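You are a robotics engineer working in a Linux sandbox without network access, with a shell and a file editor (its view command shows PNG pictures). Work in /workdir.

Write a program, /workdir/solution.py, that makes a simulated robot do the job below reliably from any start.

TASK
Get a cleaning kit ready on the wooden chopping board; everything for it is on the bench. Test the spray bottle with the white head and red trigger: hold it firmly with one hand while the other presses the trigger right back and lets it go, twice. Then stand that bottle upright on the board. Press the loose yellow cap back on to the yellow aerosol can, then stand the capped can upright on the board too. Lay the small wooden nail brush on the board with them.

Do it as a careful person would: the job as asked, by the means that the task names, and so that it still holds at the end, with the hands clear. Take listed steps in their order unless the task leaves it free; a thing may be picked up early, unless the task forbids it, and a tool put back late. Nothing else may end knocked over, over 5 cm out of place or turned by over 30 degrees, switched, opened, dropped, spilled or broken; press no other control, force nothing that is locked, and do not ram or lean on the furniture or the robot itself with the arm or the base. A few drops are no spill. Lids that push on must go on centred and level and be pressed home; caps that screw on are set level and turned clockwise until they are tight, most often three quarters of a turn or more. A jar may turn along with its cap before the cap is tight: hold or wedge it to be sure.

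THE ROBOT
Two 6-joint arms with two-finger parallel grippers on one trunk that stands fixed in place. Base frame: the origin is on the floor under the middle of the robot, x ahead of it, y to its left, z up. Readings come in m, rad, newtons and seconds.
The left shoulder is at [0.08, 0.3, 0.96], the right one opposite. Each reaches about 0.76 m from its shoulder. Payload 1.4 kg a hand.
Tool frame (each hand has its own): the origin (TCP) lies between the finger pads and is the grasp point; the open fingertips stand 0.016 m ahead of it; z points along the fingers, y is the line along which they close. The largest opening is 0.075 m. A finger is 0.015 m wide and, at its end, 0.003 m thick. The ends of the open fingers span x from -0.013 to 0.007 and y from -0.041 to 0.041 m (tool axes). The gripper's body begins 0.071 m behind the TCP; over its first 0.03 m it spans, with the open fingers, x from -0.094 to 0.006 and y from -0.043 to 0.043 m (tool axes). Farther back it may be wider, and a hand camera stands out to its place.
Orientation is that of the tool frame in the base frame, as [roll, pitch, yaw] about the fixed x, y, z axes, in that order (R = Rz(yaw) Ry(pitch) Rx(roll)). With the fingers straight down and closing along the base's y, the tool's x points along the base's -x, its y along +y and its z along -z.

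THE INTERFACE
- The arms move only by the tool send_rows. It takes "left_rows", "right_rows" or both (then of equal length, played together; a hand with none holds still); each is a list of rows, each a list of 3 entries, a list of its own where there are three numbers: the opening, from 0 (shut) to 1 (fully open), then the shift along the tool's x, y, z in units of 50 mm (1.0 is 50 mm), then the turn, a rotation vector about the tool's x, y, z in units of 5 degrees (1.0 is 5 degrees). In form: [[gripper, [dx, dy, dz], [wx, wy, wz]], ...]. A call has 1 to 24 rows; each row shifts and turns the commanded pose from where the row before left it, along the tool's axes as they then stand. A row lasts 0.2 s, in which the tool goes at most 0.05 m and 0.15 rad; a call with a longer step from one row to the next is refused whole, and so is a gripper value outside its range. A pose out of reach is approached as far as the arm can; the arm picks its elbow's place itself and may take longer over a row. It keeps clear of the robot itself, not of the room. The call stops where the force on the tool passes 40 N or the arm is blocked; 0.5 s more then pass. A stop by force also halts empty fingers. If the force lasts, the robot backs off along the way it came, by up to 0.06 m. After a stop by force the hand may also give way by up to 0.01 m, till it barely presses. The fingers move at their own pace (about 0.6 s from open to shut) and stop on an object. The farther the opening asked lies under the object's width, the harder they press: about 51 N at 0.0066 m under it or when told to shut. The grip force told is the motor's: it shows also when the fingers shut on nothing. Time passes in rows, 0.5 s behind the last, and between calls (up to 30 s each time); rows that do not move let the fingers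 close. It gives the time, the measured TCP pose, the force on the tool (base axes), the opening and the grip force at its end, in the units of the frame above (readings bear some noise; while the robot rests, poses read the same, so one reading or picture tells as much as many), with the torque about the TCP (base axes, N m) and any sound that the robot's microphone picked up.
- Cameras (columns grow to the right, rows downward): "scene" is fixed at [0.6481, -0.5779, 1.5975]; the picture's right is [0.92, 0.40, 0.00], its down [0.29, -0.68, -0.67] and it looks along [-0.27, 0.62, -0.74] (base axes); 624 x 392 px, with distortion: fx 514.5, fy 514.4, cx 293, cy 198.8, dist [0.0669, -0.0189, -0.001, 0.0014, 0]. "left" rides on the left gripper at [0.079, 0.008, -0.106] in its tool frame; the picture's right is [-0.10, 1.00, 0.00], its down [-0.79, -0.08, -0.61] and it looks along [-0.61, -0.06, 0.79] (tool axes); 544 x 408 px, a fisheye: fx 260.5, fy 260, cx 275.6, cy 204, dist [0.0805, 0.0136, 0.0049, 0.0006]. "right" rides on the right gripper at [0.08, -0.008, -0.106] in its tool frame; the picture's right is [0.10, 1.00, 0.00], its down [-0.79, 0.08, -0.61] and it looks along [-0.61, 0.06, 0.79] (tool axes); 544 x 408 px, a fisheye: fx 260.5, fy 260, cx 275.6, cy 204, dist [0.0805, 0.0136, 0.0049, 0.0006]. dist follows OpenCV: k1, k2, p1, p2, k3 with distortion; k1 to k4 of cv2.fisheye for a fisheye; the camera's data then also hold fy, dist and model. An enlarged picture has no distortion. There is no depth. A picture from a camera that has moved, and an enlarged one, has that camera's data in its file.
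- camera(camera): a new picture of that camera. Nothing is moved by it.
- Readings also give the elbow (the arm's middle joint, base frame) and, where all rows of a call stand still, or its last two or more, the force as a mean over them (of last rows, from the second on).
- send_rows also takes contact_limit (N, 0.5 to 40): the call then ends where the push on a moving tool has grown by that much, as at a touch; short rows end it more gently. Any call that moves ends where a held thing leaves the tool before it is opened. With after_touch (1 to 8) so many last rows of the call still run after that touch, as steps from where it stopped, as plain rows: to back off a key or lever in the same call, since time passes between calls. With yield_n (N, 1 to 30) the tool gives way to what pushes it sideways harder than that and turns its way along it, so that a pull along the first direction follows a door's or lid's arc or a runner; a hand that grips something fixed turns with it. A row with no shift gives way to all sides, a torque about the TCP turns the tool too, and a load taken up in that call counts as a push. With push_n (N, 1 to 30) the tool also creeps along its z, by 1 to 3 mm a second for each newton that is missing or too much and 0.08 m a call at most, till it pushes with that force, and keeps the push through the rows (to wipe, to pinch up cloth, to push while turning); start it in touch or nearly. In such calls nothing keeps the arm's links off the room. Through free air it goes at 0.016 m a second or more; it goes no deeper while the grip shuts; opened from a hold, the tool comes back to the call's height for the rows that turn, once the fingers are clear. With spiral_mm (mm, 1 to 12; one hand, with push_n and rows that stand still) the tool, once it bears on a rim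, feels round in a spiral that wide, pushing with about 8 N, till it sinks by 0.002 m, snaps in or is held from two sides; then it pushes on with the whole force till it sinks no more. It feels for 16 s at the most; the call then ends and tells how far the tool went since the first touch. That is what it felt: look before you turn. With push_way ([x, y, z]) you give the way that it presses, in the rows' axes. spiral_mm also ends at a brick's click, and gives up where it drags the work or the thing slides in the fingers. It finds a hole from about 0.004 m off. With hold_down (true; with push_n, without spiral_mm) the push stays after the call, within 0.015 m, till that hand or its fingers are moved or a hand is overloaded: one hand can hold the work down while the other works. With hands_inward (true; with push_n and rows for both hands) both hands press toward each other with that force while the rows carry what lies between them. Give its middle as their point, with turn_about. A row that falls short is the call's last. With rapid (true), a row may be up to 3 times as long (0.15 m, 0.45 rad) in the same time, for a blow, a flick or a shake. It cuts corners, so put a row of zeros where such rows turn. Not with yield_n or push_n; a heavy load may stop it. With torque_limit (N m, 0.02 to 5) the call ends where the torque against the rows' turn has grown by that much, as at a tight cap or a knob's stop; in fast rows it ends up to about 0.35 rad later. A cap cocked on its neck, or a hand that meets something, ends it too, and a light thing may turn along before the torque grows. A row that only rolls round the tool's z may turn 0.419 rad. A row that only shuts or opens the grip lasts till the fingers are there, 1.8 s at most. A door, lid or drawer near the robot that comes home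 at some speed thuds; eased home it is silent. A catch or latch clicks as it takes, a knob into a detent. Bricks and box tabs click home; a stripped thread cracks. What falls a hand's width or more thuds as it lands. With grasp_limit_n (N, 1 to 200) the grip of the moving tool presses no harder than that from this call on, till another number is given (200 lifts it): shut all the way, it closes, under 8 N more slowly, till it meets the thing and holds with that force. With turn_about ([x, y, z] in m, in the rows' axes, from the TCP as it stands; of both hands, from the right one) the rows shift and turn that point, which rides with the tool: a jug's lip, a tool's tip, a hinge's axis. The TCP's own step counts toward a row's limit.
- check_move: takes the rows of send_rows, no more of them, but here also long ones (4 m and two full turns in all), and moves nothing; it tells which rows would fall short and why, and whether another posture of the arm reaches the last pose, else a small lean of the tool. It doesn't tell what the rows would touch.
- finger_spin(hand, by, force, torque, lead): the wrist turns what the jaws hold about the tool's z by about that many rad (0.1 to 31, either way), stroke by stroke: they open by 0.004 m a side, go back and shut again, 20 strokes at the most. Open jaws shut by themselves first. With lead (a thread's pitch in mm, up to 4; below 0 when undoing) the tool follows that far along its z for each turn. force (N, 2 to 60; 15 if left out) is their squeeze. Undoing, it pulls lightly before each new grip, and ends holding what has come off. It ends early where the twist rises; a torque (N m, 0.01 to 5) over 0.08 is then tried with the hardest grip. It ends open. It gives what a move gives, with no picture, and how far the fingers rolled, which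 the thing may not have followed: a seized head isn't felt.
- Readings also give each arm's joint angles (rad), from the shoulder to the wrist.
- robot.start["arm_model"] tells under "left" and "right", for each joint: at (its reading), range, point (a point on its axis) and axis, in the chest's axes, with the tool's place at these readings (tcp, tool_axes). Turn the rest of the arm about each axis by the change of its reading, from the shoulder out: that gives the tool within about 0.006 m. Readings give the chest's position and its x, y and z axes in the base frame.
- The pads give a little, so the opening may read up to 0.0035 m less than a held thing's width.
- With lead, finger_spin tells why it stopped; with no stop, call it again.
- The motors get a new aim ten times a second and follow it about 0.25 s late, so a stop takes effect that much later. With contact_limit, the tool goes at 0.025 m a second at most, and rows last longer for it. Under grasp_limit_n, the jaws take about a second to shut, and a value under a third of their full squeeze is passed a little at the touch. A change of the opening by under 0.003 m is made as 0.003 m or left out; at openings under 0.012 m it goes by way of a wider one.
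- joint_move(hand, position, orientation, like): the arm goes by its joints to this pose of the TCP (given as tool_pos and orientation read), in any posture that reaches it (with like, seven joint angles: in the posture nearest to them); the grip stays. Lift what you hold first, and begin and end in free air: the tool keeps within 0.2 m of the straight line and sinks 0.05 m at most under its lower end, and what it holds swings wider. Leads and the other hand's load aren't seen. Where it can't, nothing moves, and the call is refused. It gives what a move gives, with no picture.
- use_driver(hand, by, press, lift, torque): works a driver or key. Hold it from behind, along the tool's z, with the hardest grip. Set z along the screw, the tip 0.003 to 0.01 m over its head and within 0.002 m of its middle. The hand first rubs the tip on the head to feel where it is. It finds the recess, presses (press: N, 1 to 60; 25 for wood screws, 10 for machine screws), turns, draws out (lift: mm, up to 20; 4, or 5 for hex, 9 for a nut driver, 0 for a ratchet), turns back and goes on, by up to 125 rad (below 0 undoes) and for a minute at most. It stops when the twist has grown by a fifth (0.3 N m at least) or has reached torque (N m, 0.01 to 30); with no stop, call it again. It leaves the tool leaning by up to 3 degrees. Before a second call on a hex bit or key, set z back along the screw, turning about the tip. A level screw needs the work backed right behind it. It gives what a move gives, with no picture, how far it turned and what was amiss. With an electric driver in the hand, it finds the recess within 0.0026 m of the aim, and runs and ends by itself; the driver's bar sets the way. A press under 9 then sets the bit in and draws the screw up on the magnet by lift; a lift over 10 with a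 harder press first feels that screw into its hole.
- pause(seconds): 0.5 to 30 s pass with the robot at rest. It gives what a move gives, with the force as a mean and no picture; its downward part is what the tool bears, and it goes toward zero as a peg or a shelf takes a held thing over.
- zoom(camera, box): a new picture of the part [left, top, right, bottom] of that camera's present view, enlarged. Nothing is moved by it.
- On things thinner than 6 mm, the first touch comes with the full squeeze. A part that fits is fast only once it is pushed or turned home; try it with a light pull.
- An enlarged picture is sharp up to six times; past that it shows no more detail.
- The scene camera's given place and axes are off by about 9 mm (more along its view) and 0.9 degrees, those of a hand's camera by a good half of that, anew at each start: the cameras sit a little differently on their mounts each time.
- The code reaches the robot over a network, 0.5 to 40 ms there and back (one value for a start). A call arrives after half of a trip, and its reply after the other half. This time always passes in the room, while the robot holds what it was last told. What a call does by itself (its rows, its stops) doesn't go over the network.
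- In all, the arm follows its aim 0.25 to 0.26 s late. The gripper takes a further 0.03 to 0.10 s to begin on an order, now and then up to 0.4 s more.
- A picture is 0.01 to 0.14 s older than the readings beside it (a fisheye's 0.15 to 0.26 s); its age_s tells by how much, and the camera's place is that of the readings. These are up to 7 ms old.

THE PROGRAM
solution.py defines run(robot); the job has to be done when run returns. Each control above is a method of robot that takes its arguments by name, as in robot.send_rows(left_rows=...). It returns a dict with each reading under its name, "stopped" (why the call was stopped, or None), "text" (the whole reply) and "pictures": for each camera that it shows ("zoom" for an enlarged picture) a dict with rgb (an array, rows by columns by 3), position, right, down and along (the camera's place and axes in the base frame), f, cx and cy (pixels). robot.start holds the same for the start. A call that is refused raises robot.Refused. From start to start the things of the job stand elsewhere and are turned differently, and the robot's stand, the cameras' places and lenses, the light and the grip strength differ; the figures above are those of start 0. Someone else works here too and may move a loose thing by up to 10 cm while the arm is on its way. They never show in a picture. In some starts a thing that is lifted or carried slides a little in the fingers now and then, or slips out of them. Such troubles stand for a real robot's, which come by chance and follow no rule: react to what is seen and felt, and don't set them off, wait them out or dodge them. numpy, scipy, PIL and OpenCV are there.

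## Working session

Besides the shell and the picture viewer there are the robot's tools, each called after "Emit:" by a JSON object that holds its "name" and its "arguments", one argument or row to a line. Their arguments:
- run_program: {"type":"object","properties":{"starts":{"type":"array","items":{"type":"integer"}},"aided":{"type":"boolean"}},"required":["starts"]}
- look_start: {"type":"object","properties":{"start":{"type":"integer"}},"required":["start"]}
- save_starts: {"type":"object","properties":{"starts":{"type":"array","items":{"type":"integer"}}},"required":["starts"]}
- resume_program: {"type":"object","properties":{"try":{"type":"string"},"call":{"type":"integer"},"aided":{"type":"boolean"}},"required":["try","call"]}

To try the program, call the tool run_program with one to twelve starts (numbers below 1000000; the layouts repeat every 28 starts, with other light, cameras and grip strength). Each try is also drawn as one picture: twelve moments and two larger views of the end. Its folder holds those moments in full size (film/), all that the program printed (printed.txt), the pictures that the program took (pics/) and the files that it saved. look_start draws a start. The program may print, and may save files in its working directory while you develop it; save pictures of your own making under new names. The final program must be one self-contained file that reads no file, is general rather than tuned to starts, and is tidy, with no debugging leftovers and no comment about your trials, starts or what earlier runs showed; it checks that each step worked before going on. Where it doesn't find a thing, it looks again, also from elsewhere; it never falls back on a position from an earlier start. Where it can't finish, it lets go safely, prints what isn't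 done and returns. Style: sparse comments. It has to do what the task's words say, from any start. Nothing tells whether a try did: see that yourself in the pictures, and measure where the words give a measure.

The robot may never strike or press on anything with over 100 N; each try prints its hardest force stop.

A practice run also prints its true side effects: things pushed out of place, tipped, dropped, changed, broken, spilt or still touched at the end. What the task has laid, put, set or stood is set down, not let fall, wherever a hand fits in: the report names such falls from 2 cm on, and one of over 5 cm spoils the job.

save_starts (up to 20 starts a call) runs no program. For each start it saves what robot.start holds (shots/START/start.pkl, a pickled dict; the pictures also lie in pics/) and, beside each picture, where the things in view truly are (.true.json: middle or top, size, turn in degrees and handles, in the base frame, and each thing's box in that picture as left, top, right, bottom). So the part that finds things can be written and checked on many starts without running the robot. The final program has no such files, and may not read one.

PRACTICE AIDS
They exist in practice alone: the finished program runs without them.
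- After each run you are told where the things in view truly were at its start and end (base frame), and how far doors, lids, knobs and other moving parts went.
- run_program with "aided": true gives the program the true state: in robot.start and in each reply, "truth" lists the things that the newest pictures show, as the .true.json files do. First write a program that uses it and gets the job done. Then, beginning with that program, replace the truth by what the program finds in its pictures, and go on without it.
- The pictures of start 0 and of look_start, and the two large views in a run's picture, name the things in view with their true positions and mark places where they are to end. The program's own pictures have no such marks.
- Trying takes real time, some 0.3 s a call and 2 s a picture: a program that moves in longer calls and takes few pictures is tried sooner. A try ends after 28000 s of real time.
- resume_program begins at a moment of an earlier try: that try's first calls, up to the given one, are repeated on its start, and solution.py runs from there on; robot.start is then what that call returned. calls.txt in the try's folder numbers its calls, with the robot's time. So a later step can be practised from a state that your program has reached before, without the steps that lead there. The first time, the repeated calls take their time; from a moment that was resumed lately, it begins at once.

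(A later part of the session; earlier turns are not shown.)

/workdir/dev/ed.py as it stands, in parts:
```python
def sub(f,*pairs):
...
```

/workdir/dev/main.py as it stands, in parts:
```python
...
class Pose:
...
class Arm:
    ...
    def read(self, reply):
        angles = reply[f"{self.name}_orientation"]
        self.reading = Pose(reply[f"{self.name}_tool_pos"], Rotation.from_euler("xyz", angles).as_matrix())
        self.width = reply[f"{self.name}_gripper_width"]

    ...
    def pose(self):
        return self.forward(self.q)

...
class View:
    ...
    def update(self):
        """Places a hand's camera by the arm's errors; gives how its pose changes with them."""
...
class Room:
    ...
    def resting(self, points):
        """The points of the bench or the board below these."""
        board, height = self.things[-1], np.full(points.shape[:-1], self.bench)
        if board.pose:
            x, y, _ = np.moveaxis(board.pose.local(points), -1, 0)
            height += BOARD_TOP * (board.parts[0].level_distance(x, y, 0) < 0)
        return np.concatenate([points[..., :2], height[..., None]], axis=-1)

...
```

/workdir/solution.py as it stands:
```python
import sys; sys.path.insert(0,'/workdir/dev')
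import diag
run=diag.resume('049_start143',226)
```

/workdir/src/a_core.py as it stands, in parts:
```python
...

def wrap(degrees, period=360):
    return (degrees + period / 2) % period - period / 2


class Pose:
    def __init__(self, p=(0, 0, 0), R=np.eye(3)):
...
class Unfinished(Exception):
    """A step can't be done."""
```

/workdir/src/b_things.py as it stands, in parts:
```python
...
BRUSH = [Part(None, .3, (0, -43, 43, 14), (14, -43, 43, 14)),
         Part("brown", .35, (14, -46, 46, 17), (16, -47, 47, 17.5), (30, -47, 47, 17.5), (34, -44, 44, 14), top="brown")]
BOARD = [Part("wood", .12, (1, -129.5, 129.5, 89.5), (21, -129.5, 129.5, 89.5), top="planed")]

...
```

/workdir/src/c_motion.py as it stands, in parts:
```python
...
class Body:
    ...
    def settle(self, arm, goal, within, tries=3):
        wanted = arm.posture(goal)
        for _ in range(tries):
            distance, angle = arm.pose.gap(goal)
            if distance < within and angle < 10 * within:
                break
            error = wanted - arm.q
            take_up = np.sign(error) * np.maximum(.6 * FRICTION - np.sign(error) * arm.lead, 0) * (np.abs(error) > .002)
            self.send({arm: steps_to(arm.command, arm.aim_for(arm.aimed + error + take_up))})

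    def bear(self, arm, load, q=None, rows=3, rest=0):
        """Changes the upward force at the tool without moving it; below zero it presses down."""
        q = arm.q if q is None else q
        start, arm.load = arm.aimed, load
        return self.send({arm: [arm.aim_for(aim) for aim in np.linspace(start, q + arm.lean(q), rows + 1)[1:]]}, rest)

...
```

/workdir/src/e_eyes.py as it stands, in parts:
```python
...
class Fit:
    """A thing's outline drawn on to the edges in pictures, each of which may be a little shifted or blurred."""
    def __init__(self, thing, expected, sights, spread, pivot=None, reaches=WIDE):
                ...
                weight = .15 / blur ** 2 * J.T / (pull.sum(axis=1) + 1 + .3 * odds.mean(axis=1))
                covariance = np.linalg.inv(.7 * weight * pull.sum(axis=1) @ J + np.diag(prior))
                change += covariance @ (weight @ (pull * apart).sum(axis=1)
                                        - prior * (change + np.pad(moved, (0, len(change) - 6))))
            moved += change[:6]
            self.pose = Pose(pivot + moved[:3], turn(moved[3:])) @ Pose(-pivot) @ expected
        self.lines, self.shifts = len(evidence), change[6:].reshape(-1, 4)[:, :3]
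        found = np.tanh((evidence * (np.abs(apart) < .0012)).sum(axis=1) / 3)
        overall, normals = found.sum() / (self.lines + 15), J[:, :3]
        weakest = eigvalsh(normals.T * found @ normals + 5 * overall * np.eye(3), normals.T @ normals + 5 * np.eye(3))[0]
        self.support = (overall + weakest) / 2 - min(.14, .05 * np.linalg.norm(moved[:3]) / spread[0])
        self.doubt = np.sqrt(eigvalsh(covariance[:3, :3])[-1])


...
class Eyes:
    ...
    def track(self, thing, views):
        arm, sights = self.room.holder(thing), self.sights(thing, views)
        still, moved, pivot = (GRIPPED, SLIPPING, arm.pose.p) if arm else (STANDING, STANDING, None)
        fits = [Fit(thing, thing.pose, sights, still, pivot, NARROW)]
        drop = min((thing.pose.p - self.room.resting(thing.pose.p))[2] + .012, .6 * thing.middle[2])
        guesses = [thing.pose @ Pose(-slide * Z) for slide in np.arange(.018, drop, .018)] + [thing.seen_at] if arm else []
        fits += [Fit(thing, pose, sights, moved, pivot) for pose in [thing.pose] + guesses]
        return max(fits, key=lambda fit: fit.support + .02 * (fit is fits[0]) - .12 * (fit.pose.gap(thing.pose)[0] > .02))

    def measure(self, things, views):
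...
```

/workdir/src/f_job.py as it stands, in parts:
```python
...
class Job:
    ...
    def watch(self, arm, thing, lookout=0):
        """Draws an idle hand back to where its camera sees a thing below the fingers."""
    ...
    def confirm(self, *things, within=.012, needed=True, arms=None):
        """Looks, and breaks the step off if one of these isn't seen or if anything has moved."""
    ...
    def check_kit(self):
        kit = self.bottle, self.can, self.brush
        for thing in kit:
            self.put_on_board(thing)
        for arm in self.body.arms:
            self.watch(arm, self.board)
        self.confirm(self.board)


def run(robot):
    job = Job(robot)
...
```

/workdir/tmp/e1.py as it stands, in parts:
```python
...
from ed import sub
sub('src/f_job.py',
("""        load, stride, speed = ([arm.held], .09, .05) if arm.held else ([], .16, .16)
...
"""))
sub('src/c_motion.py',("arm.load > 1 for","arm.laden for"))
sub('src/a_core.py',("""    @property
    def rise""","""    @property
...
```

```bash
cd /workdir && cat > tmp/e.py <<'E'
import sys; sys.path.insert(0,'/workdir/dev')
from ed import sub
sub('src/b_things.py',('''(30, -47, 47, 17.5), (34, -44, 44, 14), top="brown")]''','''(30, -47, 47, 17.5), (34, -44, 44, 14),
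              top="brown")]'''))
sub('src/e_eyes.py',('''        overall, normals = found.sum() / (self.lines + 15), J[:, :3]
        weakest = eigvalsh(normals.T * found @ normals + 5 * overall * np.eye(3), normals.T @ normals + 5 * np.eye(3))[0]
''','''        overall, normals, all_round = found.sum() / (self.lines + 15), J[:, :3], 5 * np.eye(3)
        weakest = eigvalsh(normals.T * found @ normals + overall * all_round, normals.T @ normals + all_round)[0]
'''),('''        drop = min((thing.pose.p - self.room.resting(thing.pose.p))[2] + .012, .6 * thing.middle[2])
        guesses = [thing.pose @ Pose(-slide * Z) for slide in np.arange(.018, drop, .018)] + [thing.seen_at] if arm else []
        fits += [Fit(thing, pose, sights, moved, pivot) for pose in [thing.pose] + guesses]
        return max(fits, key=lambda fit: fit.support + .02 * (fit is fits[0]) - .12 * (fit.pose.gap(thing.pose)[0] > .02))
''','''        guesses = [thing.pose]
        if arm:
            drop = min((thing.pose.p - self.room.resting(thing.pose.p))[2] + .012, .6 * thing.middle[2])
            guesses += [thing.pose @ Pose(-slide * Z) for slide in np.arange(.018, drop, .018)] + [thing.seen_at]
        fits += [Fit(thing, pose, sights, moved, pivot) for pose in guesses]

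        def merit(fit):
            return fit.support + .02 * (fit is fits[0]) - .12 * (fit.pose.gap(thing.pose)[0] > .02)

        return max(fits, key=merit)
'''))
E
python3 tmp/e.py; dev/py -c "import main"; awk 'length>120{print FILENAME": "FNR": "length}' src/*.py; cat src/*.py > solution.py; cat > tmp/unused.py <<'E'
import ast,re,collections
s=open('/workdir/solution.py').read(); t=ast.parse(s)
loads=collections.Counter(); defs=set()
for n in ast.walk(t):
    if isinstance(n,ast.Name): (loads.update([n.id]) if isinstance(n.ctx,ast.Load) else defs.add(n.id))
    elif isinstance(n,ast.Attribute): (loads.update([n.attr]) if isinstance(n.ctx,ast.Load) else defs.add(n.attr))
    elif isinstance(n,(ast.FunctionDef,ast.ClassDef)): defs.add(n.name)
    elif isinstance(n,ast.alias): defs.add(n.asname or n.name)
    elif isinstance(n,ast.arg): defs.add(n.arg)
print([d for d in defs if not loads[d]])
for f in ast.walk(t):
    if isinstance(f,ast.FunctionDef):
        L={n.id for n in ast.walk(f) if isinstance(n,ast.Name) and isinstance(n.ctx,ast.Load)}
        D={n.id for n in ast.walk(f) if isinstance(n,ast.Name) and not isinstance(n.ctx,ast.Load)}|{a.arg for a in f.args.args}
        if D-L-{'_','self'}: print(f.name,D-L-{'_','self'})
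E
python3 tmp/unused.py; grep -n "#" solution.py | grep -v -- "-----"; grep -n "print\|open(" solution.py; grep -n "rest=\|tries=" solution.py; dev/fk 0 | grep -v "ok \[\]" | cut -c1-200
```

```text
['__init__', '_', '__call__', '__matmul__', 'run', 'wrap', 'score']
colour_scores {'score'}
rim_scores {'score'}
97:FRICTION = np.array([.004, .010, .011, .008, .006, .006])  # how far a moving joint trails its aim
163:    # joint zeros, the camera's mount (shift, turn), the whole arm about its first tool position (shift, turn)
165:    RAKE = .007  # both arms lean back alike, which comparing their pictures can't show
491:# How strongly a colour shows: weights of log red, green and blue, and the least and the most that counts.
558:        self.tumble, self.blur = tumble, 0.0  # once dropped, it may lie on any side and is placed only roughly
855:# How far a thing may lie from where it is expected: shifts in m, turns in rad.
861:# How far from an outline its edges are sought, round by round.
1113:BOTTLE_HOLD = Pose([.01, 0, .11], pointing(0, 4))  # over its centre of mass, so that it hangs straight
1114:PINCH = Pose([.0085, .001, .188], pointing(-114, -17, -1))  # one finger before the trigger, one behind the collar
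1256:        else:  # high enough for the gripper's body to pass over the can
1156:                print(f"Trying again: {setback}.")
1560:            print(f"Stopped because {reason}. Not done: {'; '.join(name for name, _ in steps[done:])}.")
1562:    print("The cleaning kit is ready on the board.")
630:    def send(self, aims, rest=0, feeling=False, **options):
680:    def follow(self, paths, speed=.15, rest=0):
689:    def straight(self, arm, *goals, speed=.06, rest=0):
693:    def settle(self, arm, goal, within, tries=3):
703:    def bear(self, arm, load, q=None, rows=3, rest=0):
711:        self.send({arm: []}, rest=4, grasp_limit_n=force)
738:                         for arm in self.arms}, rest=1)
1147:    def persist(self, step, tries=12):
1233:            stopped = self.body.follow({arm: path[first:last + 1]}, speed, rest=1)
1306:        body.straight(arm, tool.moved(HOVER * Z), rest=1)
```

```bash
cd /workdir && cat > tmp/e.py <<'E'
import sys; sys.path.insert(0,'/workdir/dev')
from ed import sub
sub('src/a_core.py',('''def wrap(degrees, period=360):
    return (degrees + period / 2) % period - period / 2


''',''))
sub('dev/diag.py',("NAMES={","def wrap(d,p=360): return (d+p/2)%p-p/2\nNAMES={"))
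sub('src/c_motion.py',("within, tries=3):","within):"),("for _ in range(tries):","for _ in range(3):"),("rows=3, rest=0):","rows=3):"),("rows + 1)[1:]]}, rest)","rows + 1)[1:]]})"))
sub('src/f_job.py',('''            self.watch(arm, self.board)
        self.confirm(self.board)
''','''            self.watch(arm, self.board)
        self.confirm(self.board)
        if any(thing.doubt == np.inf for thing in kit):
            raise Unfinished("not all of the kit is seen on the board")
'''))
E
python3 tmp/e.py; dev/py -c "import main"; cat src/*.py > solution.py; python3 tmp/unused.py; dev/py dev/fake.py 0 'range(3)' | cut -c1-150; cp solution.py data/solution_v3.py; wc solution.py
```

```text
['run', '__matmul__', '__init__', '__call__', '_', 'score']
colour_scores {'score'}
rim_scores {'score'}
0 ok [] [-0.107 -0.22 ] [25, 23, 22] [0.05, 0.06, 0.25, 0.05] 194 s 50 9 (9, 'take', 'right', 1, 0, 41)
1 ok [] [-0.099 -0.219] [25, 24, 27] [0.05, 0.05, 0.25, 0.05] 190 s 48 10 (5, 'take', 'right', 0, 0, 34)
2 ok [] [-0.069 -0.212] [29, 21, 18] [0.05, 0.05, 0.25, 0.05] 194 s 51 10 (7, 'take', 'right', 0, 0, 26)
 1560  8729 77912 solution.py
```

Emit:
{"name": "run_program", "arguments": {
  "starts": [153,154,155,156,157,158,159,160,161,162,163,164]
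}}

```text
start 153: the program ran to its end; ended at 325 s after 367 calls; force stops 0; side effects: none; picture: runs/051_start153/film.png
truly, at the start (base frame, m): citrus spray bottle middle [0.641, -0.165, 0.952], turned 3.0 degrees; citrus spray trigger middle [0.625, -0.166, 1.05], turned to -0.0 degrees (shut 0.0, open 19.0); board top [0.548, 0.178, 0.875], turned -85.0 degrees; wood polish can middle [0.518, -0.1, 0.962], turned 87.0 degrees; nail brush middle [0.603, 0.38, 0.87], turned -39.0 degrees; can cap middle [0.56, -0.25, 0.873], turned -87.0 degrees; wooden board middle [0.548, 0.178, 0.864], turned -85.0 degrees; bench left drawer middle [0.65, 0.312, 0.728], slid to 0.0 (shut 0.0, open 0.32); wood polish button middle [0.518, -0.1, 1.081], slid to -0.0 (shut 0.0, open 0.003); spray head middle [0.653, -0.164, 0.982], turned 3.0 degrees; bench middle drawer middle [0.677, -0.137, 0.728], slid to 0.0 (shut 0.0, open 0.32); wooden spoon middle [0.649, -0.565, 0.86], turned -87.0 degrees; dinner plate middle [0.834, 0.198, 0.865], turned -87.0 degrees; lot card middle [0.834, -0.388, 0.853], turned -98.0 degrees; bench right drawer middle [0.704, -0.587, 0.728], slid to 0.0 (shut 0.0, open 0.32)
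truly, at the end (base frame, m): citrus spray bottle middle [0.589, 0.145, 0.974], turned 81.0 degrees; citrus spray trigger middle [0.587, 0.129, 1.072], turned to -0.0 degrees (shut 0.0, open 19.0); board top [0.548, 0.178, 0.875], turned -85.0 degrees; wood polish can middle [0.515, 0.095, 0.984], turned 96.0 degrees; nail brush middle [0.542, 0.27, 0.892], turned 2.0 degrees; can cap middle [0.515, 0.095, 1.098], turned -65.0 degrees; spray head middle [0.591, 0.156, 1.004], turned 81.0 degrees; wooden board middle [0.548, 0.178, 0.864], turned -85.0 degrees
truly, parts that move: citrus spray trigger turns from 0 (shut) to 19 (open) degrees: -0 at the start, -0 to 19 on the way, -0 at the end; bench left drawer slides from 0 (shut) to 320 (open) mm: 0 at the start, 0 to 0 on the way, 0 at the end; wood polish button slides from 0 (shut) to 3 (open) mm: -0 at the start, -0 to -0 on the way, -0 at the end; bench middle drawer slides from 0 (shut) to 320 (open) mm: 0 at the start, 0 to 0 on the way, 0 at the end; bench right drawer slides from 0 (shut) to 320 (open) mm: 0 at the start, 0 to 0 on the way, 0 at the end
The cleaning kit is ready on the board.

start 154: the program ran to its end; ended at 359 s after 420 calls; force stops 0; side effects: none; picture: runs/051_start154/film.png
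truly, at the start (base frame, m): citrus spray bottle middle [0.541, -0.186, 0.958], turned 1.0 degrees; citrus spray trigger middle [0.524, -0.187, 1.056], turned to -0.0 degrees (shut 0.0, open 19.0); board top [0.49, 0.104, 0.88], turned -64.0 degrees; wood polish can middle [0.434, -0.18, 0.967], turned 163.0 degrees; nail brush middle [0.434, 0.317, 0.875], turned -5.0 degrees; can cap middle [0.456, -0.268, 0.878], turned -89.0 degrees; wood polish button middle [0.434, -0.18, 1.086], slid to -0.0 (shut 0.0, open 0.003); wooden board middle [0.49, 0.104, 0.869], turned -64.0 degrees; bench left drawer middle [0.57, 0.289, 0.733], slid to 0.0 (shut 0.0, open 0.32); spray head middle [0.552, -0.186, 0.988], turned 1.0 degrees; bench middle drawer middle [0.577, -0.161, 0.733], slid to 0.0 (shut 0.0, open 0.32); wooden spoon middle [0.531, -0.586, 0.866], turned -89.0 degrees; lot card middle [0.723, -0.418, 0.858], turned -100.0 degrees; bench right drawer middle [0.584, -0.611, 0.733], slid to 0.0 (shut 0.0, open 0.32)
truly, at the end (base frame, m): citrus spray bottle middle [0.517, 0.091, 0.98], turned 29.0 degrees; citrus spray trigger middle [0.503, 0.083, 1.078], turned to -0.0 degrees (shut 0.0, open 19.0); board top [0.49, 0.104, 0.88], turned -64.0 degrees; wood polish can middle [0.486, 0.007, 0.989], turned -138.0 degrees; nail brush middle [0.446, 0.181, 0.897], turned 20.0 degrees; spray head middle [0.527, 0.097, 1.01], turned 29.0 degrees; can cap middle [0.486, 0.007, 1.103], turned -16.0 degrees; wooden board middle [0.49, 0.104, 0.869], turned -64.0 degrees
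truly, parts that move: citrus spray trigger turns from 0 (shut) to 19 (open) degrees: -0 at the start, -0 to 19 on the way, -0 at the end; wood polish button slides from 0 (shut) to 3 (open) mm: -0 at the start, -0 to -0 on the way, -0 at the end; bench left drawer slides from 0 (shut) to 320 (open) mm: 0 at the start, 0 to 0 on the way, 0 at the end; bench middle drawer slides from 0 (shut) to 320 (open) mm: 0 at the start, 0 to 0 on the way, 0 at the end; bench right drawer slides from 0 (shut) to 320 (open) mm: 0 at the start, 0 to 0 on the way, 0 at the end; spray starch button slides from 0 (shut) to 3 (open) mm: -0 at the start, -0 to -0 on the way, -0 at the end
Trying again: the nail brush isn't seen well.
Trying again: the nail brush has moved.
The cleaning kit is ready on the board.

start 155: the program ran to its end; ended at 351 s after 407 calls; force stops 0; side effects: none; picture: runs/051_start155/film.png
truly, at the start (base frame, m): citrus spray bottle middle [0.525, -0.16, 0.962], turned -3.0 degrees; citrus spray trigger middle [0.509, -0.159, 1.06], turned to -0.0 degrees (shut 0.0, open 19.0); board top [0.487, 0.191, 0.884], turned -3.0 degrees; wood polish can middle [0.426, -0.136, 0.972], turned 84.0 degrees; nail brush middle [0.497, 0.395, 0.879], turned -143.0 degrees; can cap middle [0.434, -0.234, 0.882], turned -93.0 degrees; wooden board middle [0.487, 0.191, 0.873], turned -3.0 degrees; wood polish button middle [0.426, -0.136, 1.09], slid to -0.0 (shut 0.0, open 0.003); bench left drawer middle [0.59, 0.312, 0.737], slid to 0.0 (shut 0.0, open 0.32); wooden spoon middle [0.485, -0.558, 0.87], turned -93.0 degrees; bench middle drawer middle [0.564, -0.137, 0.737], slid to 0.0 (shut 0.0, open 0.32); spray head middle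 [0.537, -0.16, 0.992], turned -3.0 degrees; bench right drawer middle [0.537, -0.586, 0.737], slid to 0.0 (shut 0.0, open 0.32); lot card middle [0.69, -0.405, 0.862], turned -104.0 degrees
truly, at the end (base frame, m): citrus spray bottle middle [0.56, 0.167, 0.984], turned 72.0 degrees; citrus spray trigger middle [0.555, 0.151, 1.082], turned to -0.0 degrees (shut 0.0, open 19.0); board top [0.487, 0.191, 0.884], turned -3.0 degrees; wood polish can middle [0.419, 0.15, 0.994], turned 95.0 degrees; nail brush middle [0.442, 0.25, 0.901], turned 177.0 degrees; can cap middle [0.419, 0.15, 1.108], turned -67.0 degrees; spray head middle [0.564, 0.178, 1.014], turned 72.0 degrees; wooden board middle [0.487, 0.191, 0.873], turned -3.0 degrees; bench left drawer middle [0.59, 0.312, 0.737], slid to 0.0 (shut 0.0, open 0.32); wooden spoon middle [0.485, -0.558, 0.87], turned -93.0 degrees; bench middle drawer middle [0.564, -0.137, 0.737], slid to 0.0 (shut 0.0, open 0.32)
truly, parts that move: citrus spray trigger turns from 0 (shut) to 19 (open) degrees: -0 at the start, -0 to 19 on the way, -0 at the end; wood polish button slides from 0 (shut) to 3 (open) mm: -0 at the start, -0 to -0 on the way, -0 at the end; bench left drawer slides from 0 (shut) to 320 (open) mm: 0 at the start, 0 to 0 on the way, 0 at the end; bench middle drawer slides from 0 (shut) to 320 (open) mm: 0 at the start, 0 to 0 on the way, 0 at the end; bench right drawer slides from 0 (shut) to 320 (open) mm: 0 at the start, 0 to 0 on the way, 0 at the end; hand vacuum power button slides from 0 (shut) to 2 (open) mm: -0 at the start, -0 to -0 on the way, -0 at the end; spray starch button slides from 0 (shut) to 3 (open) mm: -0 at the start, -0 to -0 on the way, -0 at the end
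The cleaning kit is ready on the board.

start 156: the program ran to its end; ended at 340 s after 379 calls; force stops 0; side effects: none; picture: runs/051_start156/film.png
truly, at the start (base frame, m): citrus spray bottle middle [0.551, -0.13, 0.963], turned 1.0 degrees; citrus spray trigger middle [0.535, -0.13, 1.061], turned to -0.0 degrees (shut 0.0, open 19.0); board top [0.523, 0.12, 0.886], turned -89.0 degrees; wood polish can middle [0.44, -0.066, 0.973], turned 167.0 degrees; nail brush middle [0.542, 0.295, 0.881], turned -16.0 degrees; can cap middle [0.466, -0.211, 0.884], turned -89.0 degrees; wooden board middle [0.523, 0.12, 0.875], turned -89.0 degrees; bench left drawer middle [0.584, 0.345, 0.739], slid to 0.0 (shut 0.0, open 0.32); wooden spoon middle [0.539, -0.53, 0.871], turned -89.0 degrees; bench middle drawer middle [0.588, -0.105, 0.739], slid to 0.0 (shut 0.0, open 0.32); spray head middle [0.563, -0.13, 0.993], turned 1.0 degrees; wood polish button middle [0.44, -0.066, 1.092], slid to -0.0 (shut 0.0, open 0.003); lot card middle [0.732, -0.363, 0.864], turned -100.0 degrees; bench right drawer middle [0.592, -0.555, 0.739], slid to 0.0 (shut 0.0, open 0.32); dinner plate middle [0.762, 0.222, 0.876], turned -89.0 degrees
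truly, at the end (base frame, m): citrus spray bottle middle [0.551, 0.101, 0.985], turned 56.0 degrees; citrus spray trigger middle [0.542, 0.087, 1.083], turned to -0.0 degrees (shut 0.0, open 19.0); board top [0.523, 0.12, 0.886], turned -89.0 degrees; wood polish can middle [0.481, 0.038, 0.995], turned 179.0 degrees; nail brush middle [0.503, 0.21, 0.903], turned 13.0 degrees; spray head middle [0.557, 0.11, 1.015], turned 56.0 degrees; can cap middle [0.481, 0.038, 1.109], turned -59.0 degrees; wooden board middle [0.523, 0.12, 0.875], turned -89.0 degrees; wooden spoon middle [0.539, -0.53, 0.871], turned -89.0 degrees
truly, parts that move: citrus spray trigger turns from 0 (shut) to 19 (open) degrees: -0 at the start, -0 to 19 on the way, -0 at the end; bench left drawer slides from 0 (shut) to 320 (open) mm: 0 at the start, 0 to 0 on the way, 0 at the end; bench middle drawer slides from 0 (shut) to 320 (open) mm: 0 at the start, 0 to 0 on the way, 0 at the end; wood polish button slides from 0 (shut) to 3 (open) mm: -0 at the start, -0 to -0 on the way, -0 at the end; bench right drawer slides from 0 (shut) to 320 (open) mm: 0 at the start, 0 to 0 on the way, 0 at the end
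Trying again: the nail brush has moved.
The cleaning kit is ready on the board.

start 157: the program ran to its end; ended at 344 s after 395 calls; force stops 0; side effects: none; picture: runs/051_start157/film.png
truly, at the start (base frame, m): citrus spray bottle middle [0.62, -0.085, 0.957], turned 3.0 degrees; citrus spray trigger middle [0.604, -0.086, 1.055], turned to -0.0 degrees (shut 0.0, open 19.0); board top [0.559, 0.177, 0.879], turned 7.0 degrees; wood polish can middle [0.518, -0.023, 0.967], turned -36.0 degrees; nail brush middle [0.56, 0.382, 0.874], turned -47.0 degrees; can cap middle [0.538, -0.169, 0.877], turned -87.0 degrees; wooden board middle [0.559, 0.177, 0.868], turned 7.0 degrees; bench left drawer middle [0.634, 0.391, 0.732], slid to 0.0 (shut 0.0, open 0.32); wooden spoon middle [0.623, -0.485, 0.865], turned -87.0 degrees; wood polish button middle [0.518, -0.023, 1.085], slid to -0.0 (shut 0.0, open 0.003); spray head middle [0.632, -0.085, 0.987], turned 3.0 degrees; bench right drawer middle [0.678, -0.508, 0.732], slid to 0.0 (shut 0.0, open 0.32); bench middle drawer middle [0.656, -0.058, 0.732], slid to 0.0 (shut 0.0, open 0.32); lot card middle [0.81, -0.311, 0.858], turned -98.0 degrees; dinner plate middle [0.817, 0.275, 0.87], turned -87.0 degrees
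truly, at the end (base frame, m): citrus spray bottle middle [0.603, 0.136, 0.979], turned 6.0 degrees; citrus spray trigger middle [0.587, 0.135, 1.077], turned to -0.0 degrees (shut 0.0, open 19.0); board top [0.559, 0.177, 0.879], turned 7.0 degrees; wood polish can middle [0.484, 0.127, 0.989], turned -22.0 degrees; nail brush middle [0.57, 0.235, 0.896], turned 6.0 degrees; can cap middle [0.484, 0.127, 1.103], turned -58.0 degrees; spray head middle [0.614, 0.138, 1.009], turned 6.0 degrees; wooden board middle [0.559, 0.177, 0.868], turned 7.0 degrees
truly, parts that move: citrus spray trigger turns from 0 (shut) to 19 (open) degrees: -0 at the start, -0 to 19 on the way, -0 at the end; bench left drawer slides from 0 (shut) to 320 (open) mm: 0 at the start, 0 to 0 on the way, 0 at the end; wood polish button slides from 0 (shut) to 3 (open) mm: -0 at the start, -0 to -0 on the way, -0 at the end; bench right drawer slides from 0 (shut) to 320 (open) mm: 0 at the start, 0 to 0 on the way, 0 at the end; bench middle drawer slides from 0 (shut) to 320 (open) mm: 0 at the start, 0 to 0 on the way, 0 at the end
Trying again: the nail brush has moved.
The cleaning kit is ready on the board.

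start 158: the program ran to its end; ended at 399 s after 460 calls; force stops 0; side effects: none; picture: runs/051_start158/film.png
truly, at the start (base frame, m): citrus spray bottle middle [0.635, -0.195, 0.958], turned -1.0 degrees; citrus spray trigger middle [0.618, -0.195, 1.056], turned to -0.0 degrees (shut 0.0, open 19.0); board top [0.628, 0.027, 0.88], turned 87.0 degrees; wood polish can middle [0.521, -0.188, 0.968], turned 29.0 degrees; nail brush middle [0.607, 0.317, 0.875], turned -28.0 degrees; can cap middle [0.548, -0.274, 0.878], turned -91.0 degrees; wood polish button middle [0.521, -0.188, 1.086], slid to -0.0 (shut 0.0, open 0.003); bench left drawer middle [0.676, 0.28, 0.733], slid to 0.0 (shut 0.0, open 0.32); spray head middle [0.646, -0.195, 0.988], turned -1.0 degrees; bench middle drawer middle [0.672, -0.17, 0.733], slid to 0.0 (shut 0.0, open 0.32); wooden board middle [0.628, 0.027, 0.869], turned 87.0 degrees; wooden spoon middle [0.614, -0.595, 0.866], turned -91.0 degrees; lot card middle [0.811, -0.432, 0.859], turned -102.0 degrees; bench right drawer middle [0.667, -0.62, 0.733], slid to 0.0 (shut 0.0, open 0.32)
truly, at the end (base frame, m): citrus spray bottle middle [0.654, 0.014, 0.98], turned 47.0 degrees; citrus spray trigger middle [0.643, 0.003, 1.078], turned to -0.0 degrees (shut 0.0, open 19.0); board top [0.628, 0.027, 0.88], turned 87.0 degrees; wood polish can middle [0.584, -0.049, 0.99], turned 21.0 degrees; nail brush middle [0.612, 0.111, 0.897], turned -20.0 degrees; can cap middle [0.584, -0.049, 1.104], turned -75.0 degrees; spray head middle [0.662, 0.023, 1.01], turned 47.0 degrees; wooden board middle [0.628, 0.027, 0.869], turned 87.0 degrees
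truly, parts that move: citrus spray trigger turns from 0 (shut) to 19 (open) degrees: -0 at the start, -0 to 19 on the way, -0 at the end; wood polish button slides from 0 (shut) to 3 (open) mm: -0 at the start, -0 to -0 on the way, -0 at the end; bench left drawer slides from 0 (shut) to 320 (open) mm: 0 at the start, 0 to 0 on the way, 0 at the end; bench middle drawer slides from 0 (shut) to 320 (open) mm: 0 at the start, 0 to 0 on the way, 0 at the end; bench right drawer slides from 0 (shut) to 320 (open) mm: 0 at the start, 0 to 0 on the way, 0 at the end; spray starch button slides from 0 (shut) to 3 (open) mm: -0 at the start, -0 to -0 on the way, -0 at the end
Trying again: the spray bottle has shifted in the fingers.
Trying again: the right arm didn't get where it was sent.
Trying again: the nail brush has moved.
The cleaning kit is ready on the board.

start 159: the program ran to its end; ended at 330 s after 369 calls; force stops 0; side effects: none; picture: runs/051_start159/film.png
truly, at the start (base frame, m): citrus spray bottle middle [0.604, -0.098, 0.959], turned 2.0 degrees; citrus spray trigger middle [0.587, -0.098, 1.057], turned to -0.0 degrees (shut 0.0, open 19.0); board top [0.544, 0.17, 0.881], turned 88.0 degrees; wood polish can middle [0.49, -0.082, 0.969], turned -69.0 degrees; nail brush middle [0.533, 0.413, 0.876], turned -41.0 degrees; can cap middle [0.52, -0.181, 0.879], turned -88.0 degrees; wooden board middle [0.544, 0.17, 0.87], turned 88.0 degrees; bench left drawer middle [0.625, 0.378, 0.735], slid to 0.0 (shut 0.0, open 0.32); wooden spoon middle [0.6, -0.498, 0.867], turned -88.0 degrees; wood polish button middle [0.49, -0.082, 1.087], slid to -0.0 (shut 0.0, open 0.003); spray head middle [0.615, -0.097, 0.989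], turned 2.0 degrees; bench middle drawer middle [0.64, -0.072, 0.735], slid to 0.0 (shut 0.0, open 0.32); bench right drawer middle [0.654, -0.521, 0.735], slid to 0.0 (shut 0.0, open 0.32); lot card middle [0.79, -0.327, 0.86], turned -99.0 degrees; dinner plate middle [0.806, 0.259, 0.872], turned -88.0 degrees
truly, at the end (base frame, m): citrus spray bottle middle [0.578, 0.12, 0.981], turned 89.0 degrees; citrus spray trigger middle [0.578, 0.104, 1.079], turned to -0.0 degrees (shut 0.0, open 19.0); board top [0.544, 0.17, 0.881], turned 88.0 degrees; wood polish can middle [0.497, 0.095, 0.991], turned -86.0 degrees; nail brush middle [0.531, 0.253, 0.898], turned -5.0 degrees; can cap middle [0.497, 0.095, 1.105], turned -93.0 degrees; spray head middle [0.579, 0.132, 1.011], turned 89.0 degrees; wooden board middle [0.544, 0.17, 0.87], turned 88.0 degrees
truly, parts that move: citrus spray trigger turns from 0 (shut) to 19 (open) degrees: -0 at the start, -0 to 19 on the way, -0 at the end; bench left drawer slides from 0 (shut) to 320 (open) mm: 0 at the start, 0 to 0 on the way, 0 at the end; wood polish button slides from 0 (shut) to 3 (open) mm: -0 at the start, -0 to -0 on the way, -0 at the end; bench middle drawer slides from 0 (shut) to 320 (open) mm: 0 at the start, 0 to 0 on the way, 0 at the end; bench right drawer slides from 0 (shut) to 320 (open) mm: 0 at the start, 0 to 0 on the way, 0 at the end
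The cleaning kit is ready on the board.

start 160: the program ran to its end; ended at 361 s after 400 calls; force stops 0; side effects: none; picture: runs/051_start160/film.png
truly, at the start (base frame, m): citrus spray bottle middle [0.569, -0.176, 0.964], turned -4.0 degrees; citrus spray trigger middle [0.553, -0.175, 1.062], turned to -0.0 degrees (shut 0.0, open 19.0); board top [0.525, 0.042, 0.886], turned 80.0 degrees; wood polish can middle [0.474, -0.157, 0.974], turned -110.0 degrees; nail brush middle [0.508, 0.321, 0.881], turned 56.0 degrees; can cap middle [0.478, -0.251, 0.884], turned -94.0 degrees; wood polish button middle [0.474, -0.157, 1.092], slid to -0.0 (shut 0.0, open 0.003); bench left drawer middle [0.638, 0.295, 0.74], slid to 0.0 (shut 0.0, open 0.32); wooden board middle [0.525, 0.042, 0.875], turned 80.0 degrees; bench middle drawer middle [0.608, -0.154, 0.74], slid to 0.0 (shut 0.0, open 0.32); spray head middle [0.581, -0.177, 0.994], turned -4.0 degrees; wooden spoon middle [0.526, -0.574, 0.872], turned -94.0 degrees; lot card middle [0.732, -0.423, 0.865], turned -105.0 degrees; bench right drawer middle [0.578, -0.603, 0.74], slid to 0.0 (shut 0.0, open 0.32); dinner plate middle [0.806, 0.158, 0.877], turned -94.0 degrees; slate middle [0.789, -0.091, 0.869], turned -94.0 degrees
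truly, at the end (base frame, m): citrus spray bottle middle [0.556, -0.005, 0.986], turned 80.0 degrees; citrus spray trigger middle [0.554, -0.021, 1.084], turned to -0.0 degrees (shut 0.0, open 19.0); board top [0.525, 0.042, 0.886], turned 80.0 degrees; wood polish can middle [0.473, -0.028, 0.996], turned -121.0 degrees; nail brush middle [0.521, 0.134, 0.903], turned -14.0 degrees; can cap middle [0.473, -0.028, 1.11], turned -93.0 degrees; spray head middle [0.558, 0.007, 1.016], turned 80.0 degrees; wooden board middle [0.525, 0.042, 0.875], turned 80.0 degrees
truly, parts that move: citrus spray trigger turns from 0 (shut) to 19 (open) degrees: -0 at the start, -0 to 19 on the way, -0 at the end; wood polish button slides from 0 (shut) to 3 (open) mm: -0 at the start, -0 to -0 on the way, -0 at the end; bench left drawer slides from 0 (shut) to 320 (open) mm: 0 at the start, 0 to 0 on the way, 0 at the end; bench middle drawer slides from 0 (shut) to 320 (open) mm: 0 at the start, 0 to 0 on the way, 0 at the end; bench right drawer slides from 0 (shut) to 320 (open) mm: 0 at the start, 0 to 0 on the way, 0 at the end; hand vacuum power button slides from 0 (shut) to 2 (open) mm: -0 at the start, -0 to -0 on the way, -0 at the end
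Trying again: the spray bottle has shifted in the fingers.
The cleaning kit is ready on the board.

start 161: the program ran to its end; ended at 333 s after 384 calls; force stops 0; side effects: none; picture: runs/051_start161/film.png
truly, at the start (base frame, m): citrus spray bottle middle [0.608, -0.131, 0.966], turned 5.0 degrees; citrus spray trigger middle [0.592, -0.132, 1.064], turned to -0.0 degrees (shut 0.0, open 19.0); board top [0.524, 0.135, 0.889], turned -177.0 degrees; wood polish can middle [0.475, -0.055, 0.976], turned 19.0 degrees; nail brush middle [0.521, 0.334, 0.884], turned -47.0 degrees; can cap middle [0.529, -0.218, 0.887], turned -85.0 degrees; wooden board middle [0.524, 0.135, 0.878], turned -177.0 degrees; bench left drawer middle [0.605, 0.345, 0.742], slid to 0.0 (shut 0.0, open 0.32); wood polish button middle [0.475, -0.055, 1.095], slid to -0.0 (shut 0.0, open 0.003); wooden spoon middle [0.625, -0.531, 0.874], turned -85.0 degrees; bench middle drawer middle [0.643, -0.103, 0.742], slid to 0.0 (shut 0.0, open 0.32); spray head middle [0.619, -0.13, 0.996], turned 5.0 degrees; dinner plate middle [0.792, 0.236, 0.879], turned -85.0 degrees; bench right drawer middle [0.68, -0.551, 0.742], slid to 0.0 (shut 0.0, open 0.32); lot card middle [0.806, -0.35, 0.867], turned -96.0 degrees
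truly, at the end (base frame, m): citrus spray bottle middle [0.573, 0.089, 0.988], turned 2.0 degrees; citrus spray trigger middle [0.557, 0.088, 1.086], turned to -0.0 degrees (shut 0.0, open 19.0); board top [0.524, 0.135, 0.889], turned -177.0 degrees; wood polish can middle [0.438, 0.09, 0.998], turned 0.0 degrees; nail brush middle [0.481, 0.187, 0.906], turned 0.0 degrees; can cap middle [0.438, 0.09, 1.112], turned -82.0 degrees; spray head middle [0.585, 0.089, 1.018], turned 2.0 degrees; wooden board middle [0.524, 0.135, 0.878], turned -177.0 degrees
truly, parts that move: citrus spray trigger turns from 0 (shut) to 19 (open) degrees: -0 at the start, -0 to 19 on the way, -0 at the end; bench left drawer slides from 0 (shut) to 320 (open) mm: 0 at the start, 0 to 0 on the way, 0 at the end; wood polish button slides from 0 (shut) to 3 (open) mm: -0 at the start, -0 to -0 on the way, -0 at the end; bench middle drawer slides from 0 (shut) to 320 (open) mm: 0 at the start, 0 to 0 on the way, 0 at the end; bench right drawer slides from 0 (shut) to 320 (open) mm: 0 at the start, 0 to 0 on the way, 0 at the end
The cleaning kit is ready on the board.

start 162: the program ran to its end; ended at 333 s after 390 calls; force stops 0; side effects: none; picture: runs/051_start162/film.png
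truly, at the start (base frame, m): citrus spray bottle middle [0.565, -0.19, 0.951], turned -3.0 degrees; citrus spray trigger middle [0.549, -0.189, 1.049], turned to -0.0 degrees (shut 0.0, open 19.0); board top [0.553, 0.061, 0.873], turned -93.0 degrees; wood polish can middle [0.478, -0.113, 0.96], turned -99.0 degrees; nail brush middle [0.539, 0.378, 0.868], turned -4.0 degrees; can cap middle [0.474, -0.265, 0.871], turned -93.0 degrees; bench left drawer middle [0.629, 0.282, 0.726], slid to 0.0 (shut 0.0, open 0.32); wood polish button middle [0.478, -0.113, 1.079], slid to -0.0 (shut 0.0, open 0.003); spray head middle [0.576, -0.19, 0.981], turned -3.0 degrees; wooden board middle [0.553, 0.061, 0.862], turned -93.0 degrees; bench middle drawer middle [0.603, -0.167, 0.726], slid to 0.0 (shut 0.0, open 0.32); wooden spoon middle [0.526, -0.588, 0.859], turned -93.0 degrees; lot card middle [0.73, -0.435, 0.851], turned -104.0 degrees; bench right drawer middle [0.577, -0.616, 0.726], slid to 0.0 (shut 0.0, open 0.32); dinner plate middle [0.798, 0.147, 0.863], turned -93.0 degrees; slate middle [0.784, -0.102, 0.855], turned -93.0 degrees
truly, at the end (base frame, m): citrus spray bottle middle [0.568, 0.043, 0.973], turned -7.0 degrees; citrus spray trigger middle [0.552, 0.045, 1.071], turned to -0.0 degrees (shut 0.0, open 19.0); board top [0.553, 0.061, 0.873], turned -93.0 degrees; wood polish can middle [0.507, -0.018, 0.982], turned -119.0 degrees; nail brush middle [0.574, 0.154, 0.89], turned -4.0 degrees; can cap middle [0.507, -0.018, 1.096], turned -95.0 degrees; spray head middle [0.58, 0.041, 1.003], turned -7.0 degrees; wooden board middle [0.553, 0.061, 0.862], turned -93.0 degrees
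truly, parts that move: citrus spray trigger turns from 0 (shut) to 19 (open) degrees: -0 at the start, -0 to 19 on the way, -0 at the end; bench left drawer slides from 0 (shut) to 320 (open) mm: 0 at the start, 0 to 0 on the way, 0 at the end; wood polish button slides from 0 (shut) to 3 (open) mm: -0 at the start, -0 to -0 on the way, -0 at the end; bench middle drawer slides from 0 (shut) to 320 (open) mm: 0 at the start, 0 to 0 on the way, 0 at the end; bench right drawer slides from 0 (shut) to 320 (open) mm: 0 at the start, 0 to 0 on the way, 0 at the end
The cleaning kit is ready on the board.

start 163: the program ran to its end; ended at 325 s after 374 calls; force stops 0; side effects: none; picture: runs/051_start163/film.png
truly, at the start (base frame, m): citrus spray bottle middle [0.611, -0.121, 0.951], turned 1.0 degrees; citrus spray trigger middle [0.595, -0.122, 1.049], turned to -0.0 degrees (shut 0.0, open 19.0); board top [0.573, 0.094, 0.874], turned -78.0 degrees; wood polish can middle [0.498, -0.112, 0.961], turned -96.0 degrees; nail brush middle [0.492, 0.303, 0.869], turned 19.0 degrees; can cap middle [0.526, -0.203, 0.872], turned -89.0 degrees; wooden board middle [0.573, 0.094, 0.863], turned -78.0 degrees; wood polish button middle [0.498, -0.112, 1.08], slid to -0.0 (shut 0.0, open 0.003); bench left drawer middle [0.64, 0.354, 0.727], slid to 0.0 (shut 0.0, open 0.32); wooden spoon middle [0.601, -0.522, 0.859], turned -89.0 degrees; spray head middle [0.622, -0.121, 0.981], turned 1.0 degrees; bench middle drawer middle [0.648, -0.096, 0.727], slid to 0.0 (shut 0.0, open 0.32); bench right drawer middle [0.655, -0.546, 0.727], slid to 0.0 (shut 0.0, open 0.32); lot card middle [0.794, -0.354, 0.852], turned -100.0 degrees; dinner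 plate middle [0.819, 0.232, 0.864], turned -89.0 degrees
truly, at the end (base frame, m): citrus spray bottle middle [0.598, 0.082, 0.973], turned 30.0 degrees; citrus spray trigger middle [0.584, 0.073, 1.071], turned to -0.0 degrees (shut 0.0, open 19.0); board top [0.573, 0.094, 0.874], turned -78.0 degrees; wood polish can middle [0.548, 0.008, 0.983], turned -76.0 degrees; nail brush middle [0.532, 0.155, 0.891], turned -31.0 degrees; can cap middle [0.548, 0.008, 1.097], turned -59.0 degrees; spray head middle [0.608, 0.087, 1.003], turned 30.0 degrees; wooden board middle [0.573, 0.094, 0.863], turned -78.0 degrees
truly, parts that move: citrus spray trigger turns from 0 (shut) to 19 (open) degrees: -0 at the start, -0 to 19 on the way, -0 at the end; wood polish button slides from 0 (shut) to 3 (open) mm: -0 at the start, -0 to -0 on the way, -0 at the end; bench left drawer slides from 0 (shut) to 320 (open) mm: 0 at the start, 0 to 0 on the way, 0 at the end; bench middle drawer slides from 0 (shut) to 320 (open) mm: 0 at the start, 0 to 0 on the way, 0 at the end; bench right drawer slides from 0 (shut) to 320 (open) mm: 0 at the start, 0 to 0 on the way, 0 at the end
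The cleaning kit is ready on the board.

start 164: the program ran to its end; ended at 323 s after 364 calls; force stops 0; side effects: none; picture: runs/051_start164/film.png
truly, at the start (base frame, m): citrus spray bottle middle [0.619, -0.109, 0.966], turned 3.0 degrees; citrus spray trigger middle [0.603, -0.11, 1.064], turned to -0.0 degrees (shut 0.0, open 19.0); board top [0.552, 0.107, 0.889], turned -172.0 degrees; wood polish can middle [0.486, -0.117, 0.976], turned -174.0 degrees; nail brush middle [0.525, 0.419, 0.884], turned -88.0 degrees; can cap middle [0.537, -0.193, 0.887], turned -87.0 degrees; wooden board middle [0.552, 0.107, 0.878], turned -172.0 degrees; bench left drawer middle [0.634, 0.367, 0.742], slid to 0.0 (shut 0.0, open 0.32); wood polish button middle [0.486, -0.117, 1.095], slid to -0.0 (shut 0.0, open 0.003); wooden spoon middle [0.622, -0.51, 0.874], turned -87.0 degrees; bench middle drawer middle [0.655, -0.083, 0.742], slid to 0.0 (shut 0.0, open 0.32); spray head middle [0.631, -0.109, 0.996], turned 3.0 degrees; bench right drawer middle [0.676, -0.532, 0.742], slid to 0.0 (shut 0.0, open 0.32); lot card middle [0.809, -0.336, 0.867], turned -98.0 degrees; dinner plate middle [0.816, 0.25, 0.879], turned -87.0 degrees
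truly, at the end (base frame, m): citrus spray bottle middle [0.619, 0.073, 0.988], turned 13.0 degrees; citrus spray trigger middle [0.603, 0.069, 1.086], turned to -0.0 degrees (shut 0.0, open 19.0); board top [0.552, 0.107, 0.889], turned -172.0 degrees; wood polish can middle [0.477, 0.057, 0.998], turned -146.0 degrees; nail brush middle [0.536, 0.146, 0.906], turned 161.0 degrees; can cap middle [0.477, 0.057, 1.112], turned -49.0 degrees; spray head middle [0.63, 0.075, 1.018], turned 13.0 degrees; wooden board middle [0.552, 0.107, 0.878], turned -172.0 degrees
truly, parts that move: citrus spray trigger turns from 0 (shut) to 19 (open) degrees: -0 at the start, -0 to 19 on the way, -0 at the end; bench left drawer slides from 0 (shut) to 320 (open) mm: 0 at the start, 0 to 0 on the way, 0 at the end; wood polish button slides from 0 (shut) to 3 (open) mm: -0 at the start, -0 to -0 on the way, -0 at the end; bench middle drawer slides from 0 (shut) to 320 (open) mm: 0 at the start, 0 to 0 on the way, 0 at the end; bench right drawer slides from 0 (shut) to 320 (open) mm: 0 at the start, 0 to 0 on the way, 0 at the end
The cleaning kit is ready on the board.
```

```bash
cd /workdir && cmp solution.py data/solution_v3.py && echo same && ls runs | tail -14 && ls runs/051_start158 && for d in runs/051_*; do echo $d; cat $d/printed.txt; done; head -c 1500 runs/051_start158/calls.txt
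```

```text
same
049_start152
050_start143
051_start153
051_start154
051_start155
051_start156
051_start157
051_start158
051_start159
051_start160
051_start161
051_start162
051_start163
051_start164
calls.txt
film
film.png
pics
printed.txt
solution.py
runs/051_start153
The cleaning kit is ready on the board.
runs/051_start154
Trying again: the nail brush isn't seen well.
Trying again: the nail brush has moved.
The cleaning kit is ready on the board.
runs/051_start155
The cleaning kit is ready on the board.
runs/051_start156
Trying again: the nail brush has moved.
The cleaning kit is ready on the board.
runs/051_start157
Trying again: the nail brush has moved.
The cleaning kit is ready on the board.
runs/051_start158
Trying again: the spray bottle has shifted in the fingers.
Trying again: the right arm didn't get where it was sent.
Trying again: the nail brush has moved.
The cleaning kit is ready on the board.
runs/051_start159
The cleaning kit is ready on the board.
runs/051_start160
Trying again: the spray bottle has shifted in the fingers.
The cleaning kit is ready on the board.
runs/051_start161
The cleaning kit is ready on the board.
runs/051_start162
The cleaning kit is ready on the board.
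runs/051_start163
The cleaning kit is ready on the board.
runs/051_start164
The cleaning kit is ready on the board.
1 2.0 s send_rows
2 2.0 s camera
3 2.0 s camera
4 5.1 s send_rows
5 5.1 s camera
6 5.2 s camera
7 7.9 s send_rows
8 7.9 s camera
9 7.9 s camera
10 10.1 s send_rows
11 10.1 s camera
12 10.1 s camera
13 13.6 s send_rows
14 13.6 s camera
15 13.6 s camera
16 17.8 s send_rows
17 17.8 s camera
18 17.8 s camera
19 20.3 s send_rows
20 20.3 s camera
21 20.4 s camera
22 22.9 s send_rows
23 22.9 s camera
24 22.9 s camera
25 25.1 s send_rows
26 25.1 s camera
27 25.1 s camera
28 27.0 s send_rows
29 27.0 s camera
30 27.0 s camera
31 29.2 s send_rows
32 29.2 s camera
33 29.2 s camera
34 50.8 s send_rows
35 52.5 s send_rows
36 52.5 s camera
37 52.6 s camera
38 55.0 s send_rows
39 55.0 s camera
40 55.1 s camera
41 55.1 s zoom
42 57.6 s send_rows
43 57.6 s camera
44 59.3 s send_rows
45 60.5 s send_rows
46 61.4 s send_rows
47 62.3 s send_rows
48 62.3 s camera
49 62.4 s camera
50 62.5 s zoom
51 64.0 s send_rows
52 64.9 s send_rows
53 65.8 s send_rows
54 66.8 s send_rows
55 67.7 s send_rows
56 67.7 s camera
57 67.8 s camera
58 67.8 s zoom
59 69.2 s send_rows
60 70.2 s send_rows
61 71.1 s send_rows
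62 72.0 s send_rows
63 72.8 s send_rows
64 72.8 s camera
65 72.8 s camera
66 72.9 s zoom
67 74.1 s send_rows
68 75.0 s send_rows
69 76.0 s send_rows
70 77.0 s send_rows
71 77.7 s send_rows
72 77.7 s camera
73 77.8 s camera
74 77.9 s zoom
75 79.1 s send_rows
76 80.0 s send_rows
77 81.0 s send_rows
78 81.9 s send_rows
79 82.0 s camera
80 82.0 s camera
81 82.1 s zoom
82 83.3 s send_rows
83 84.2 s send_rows
```

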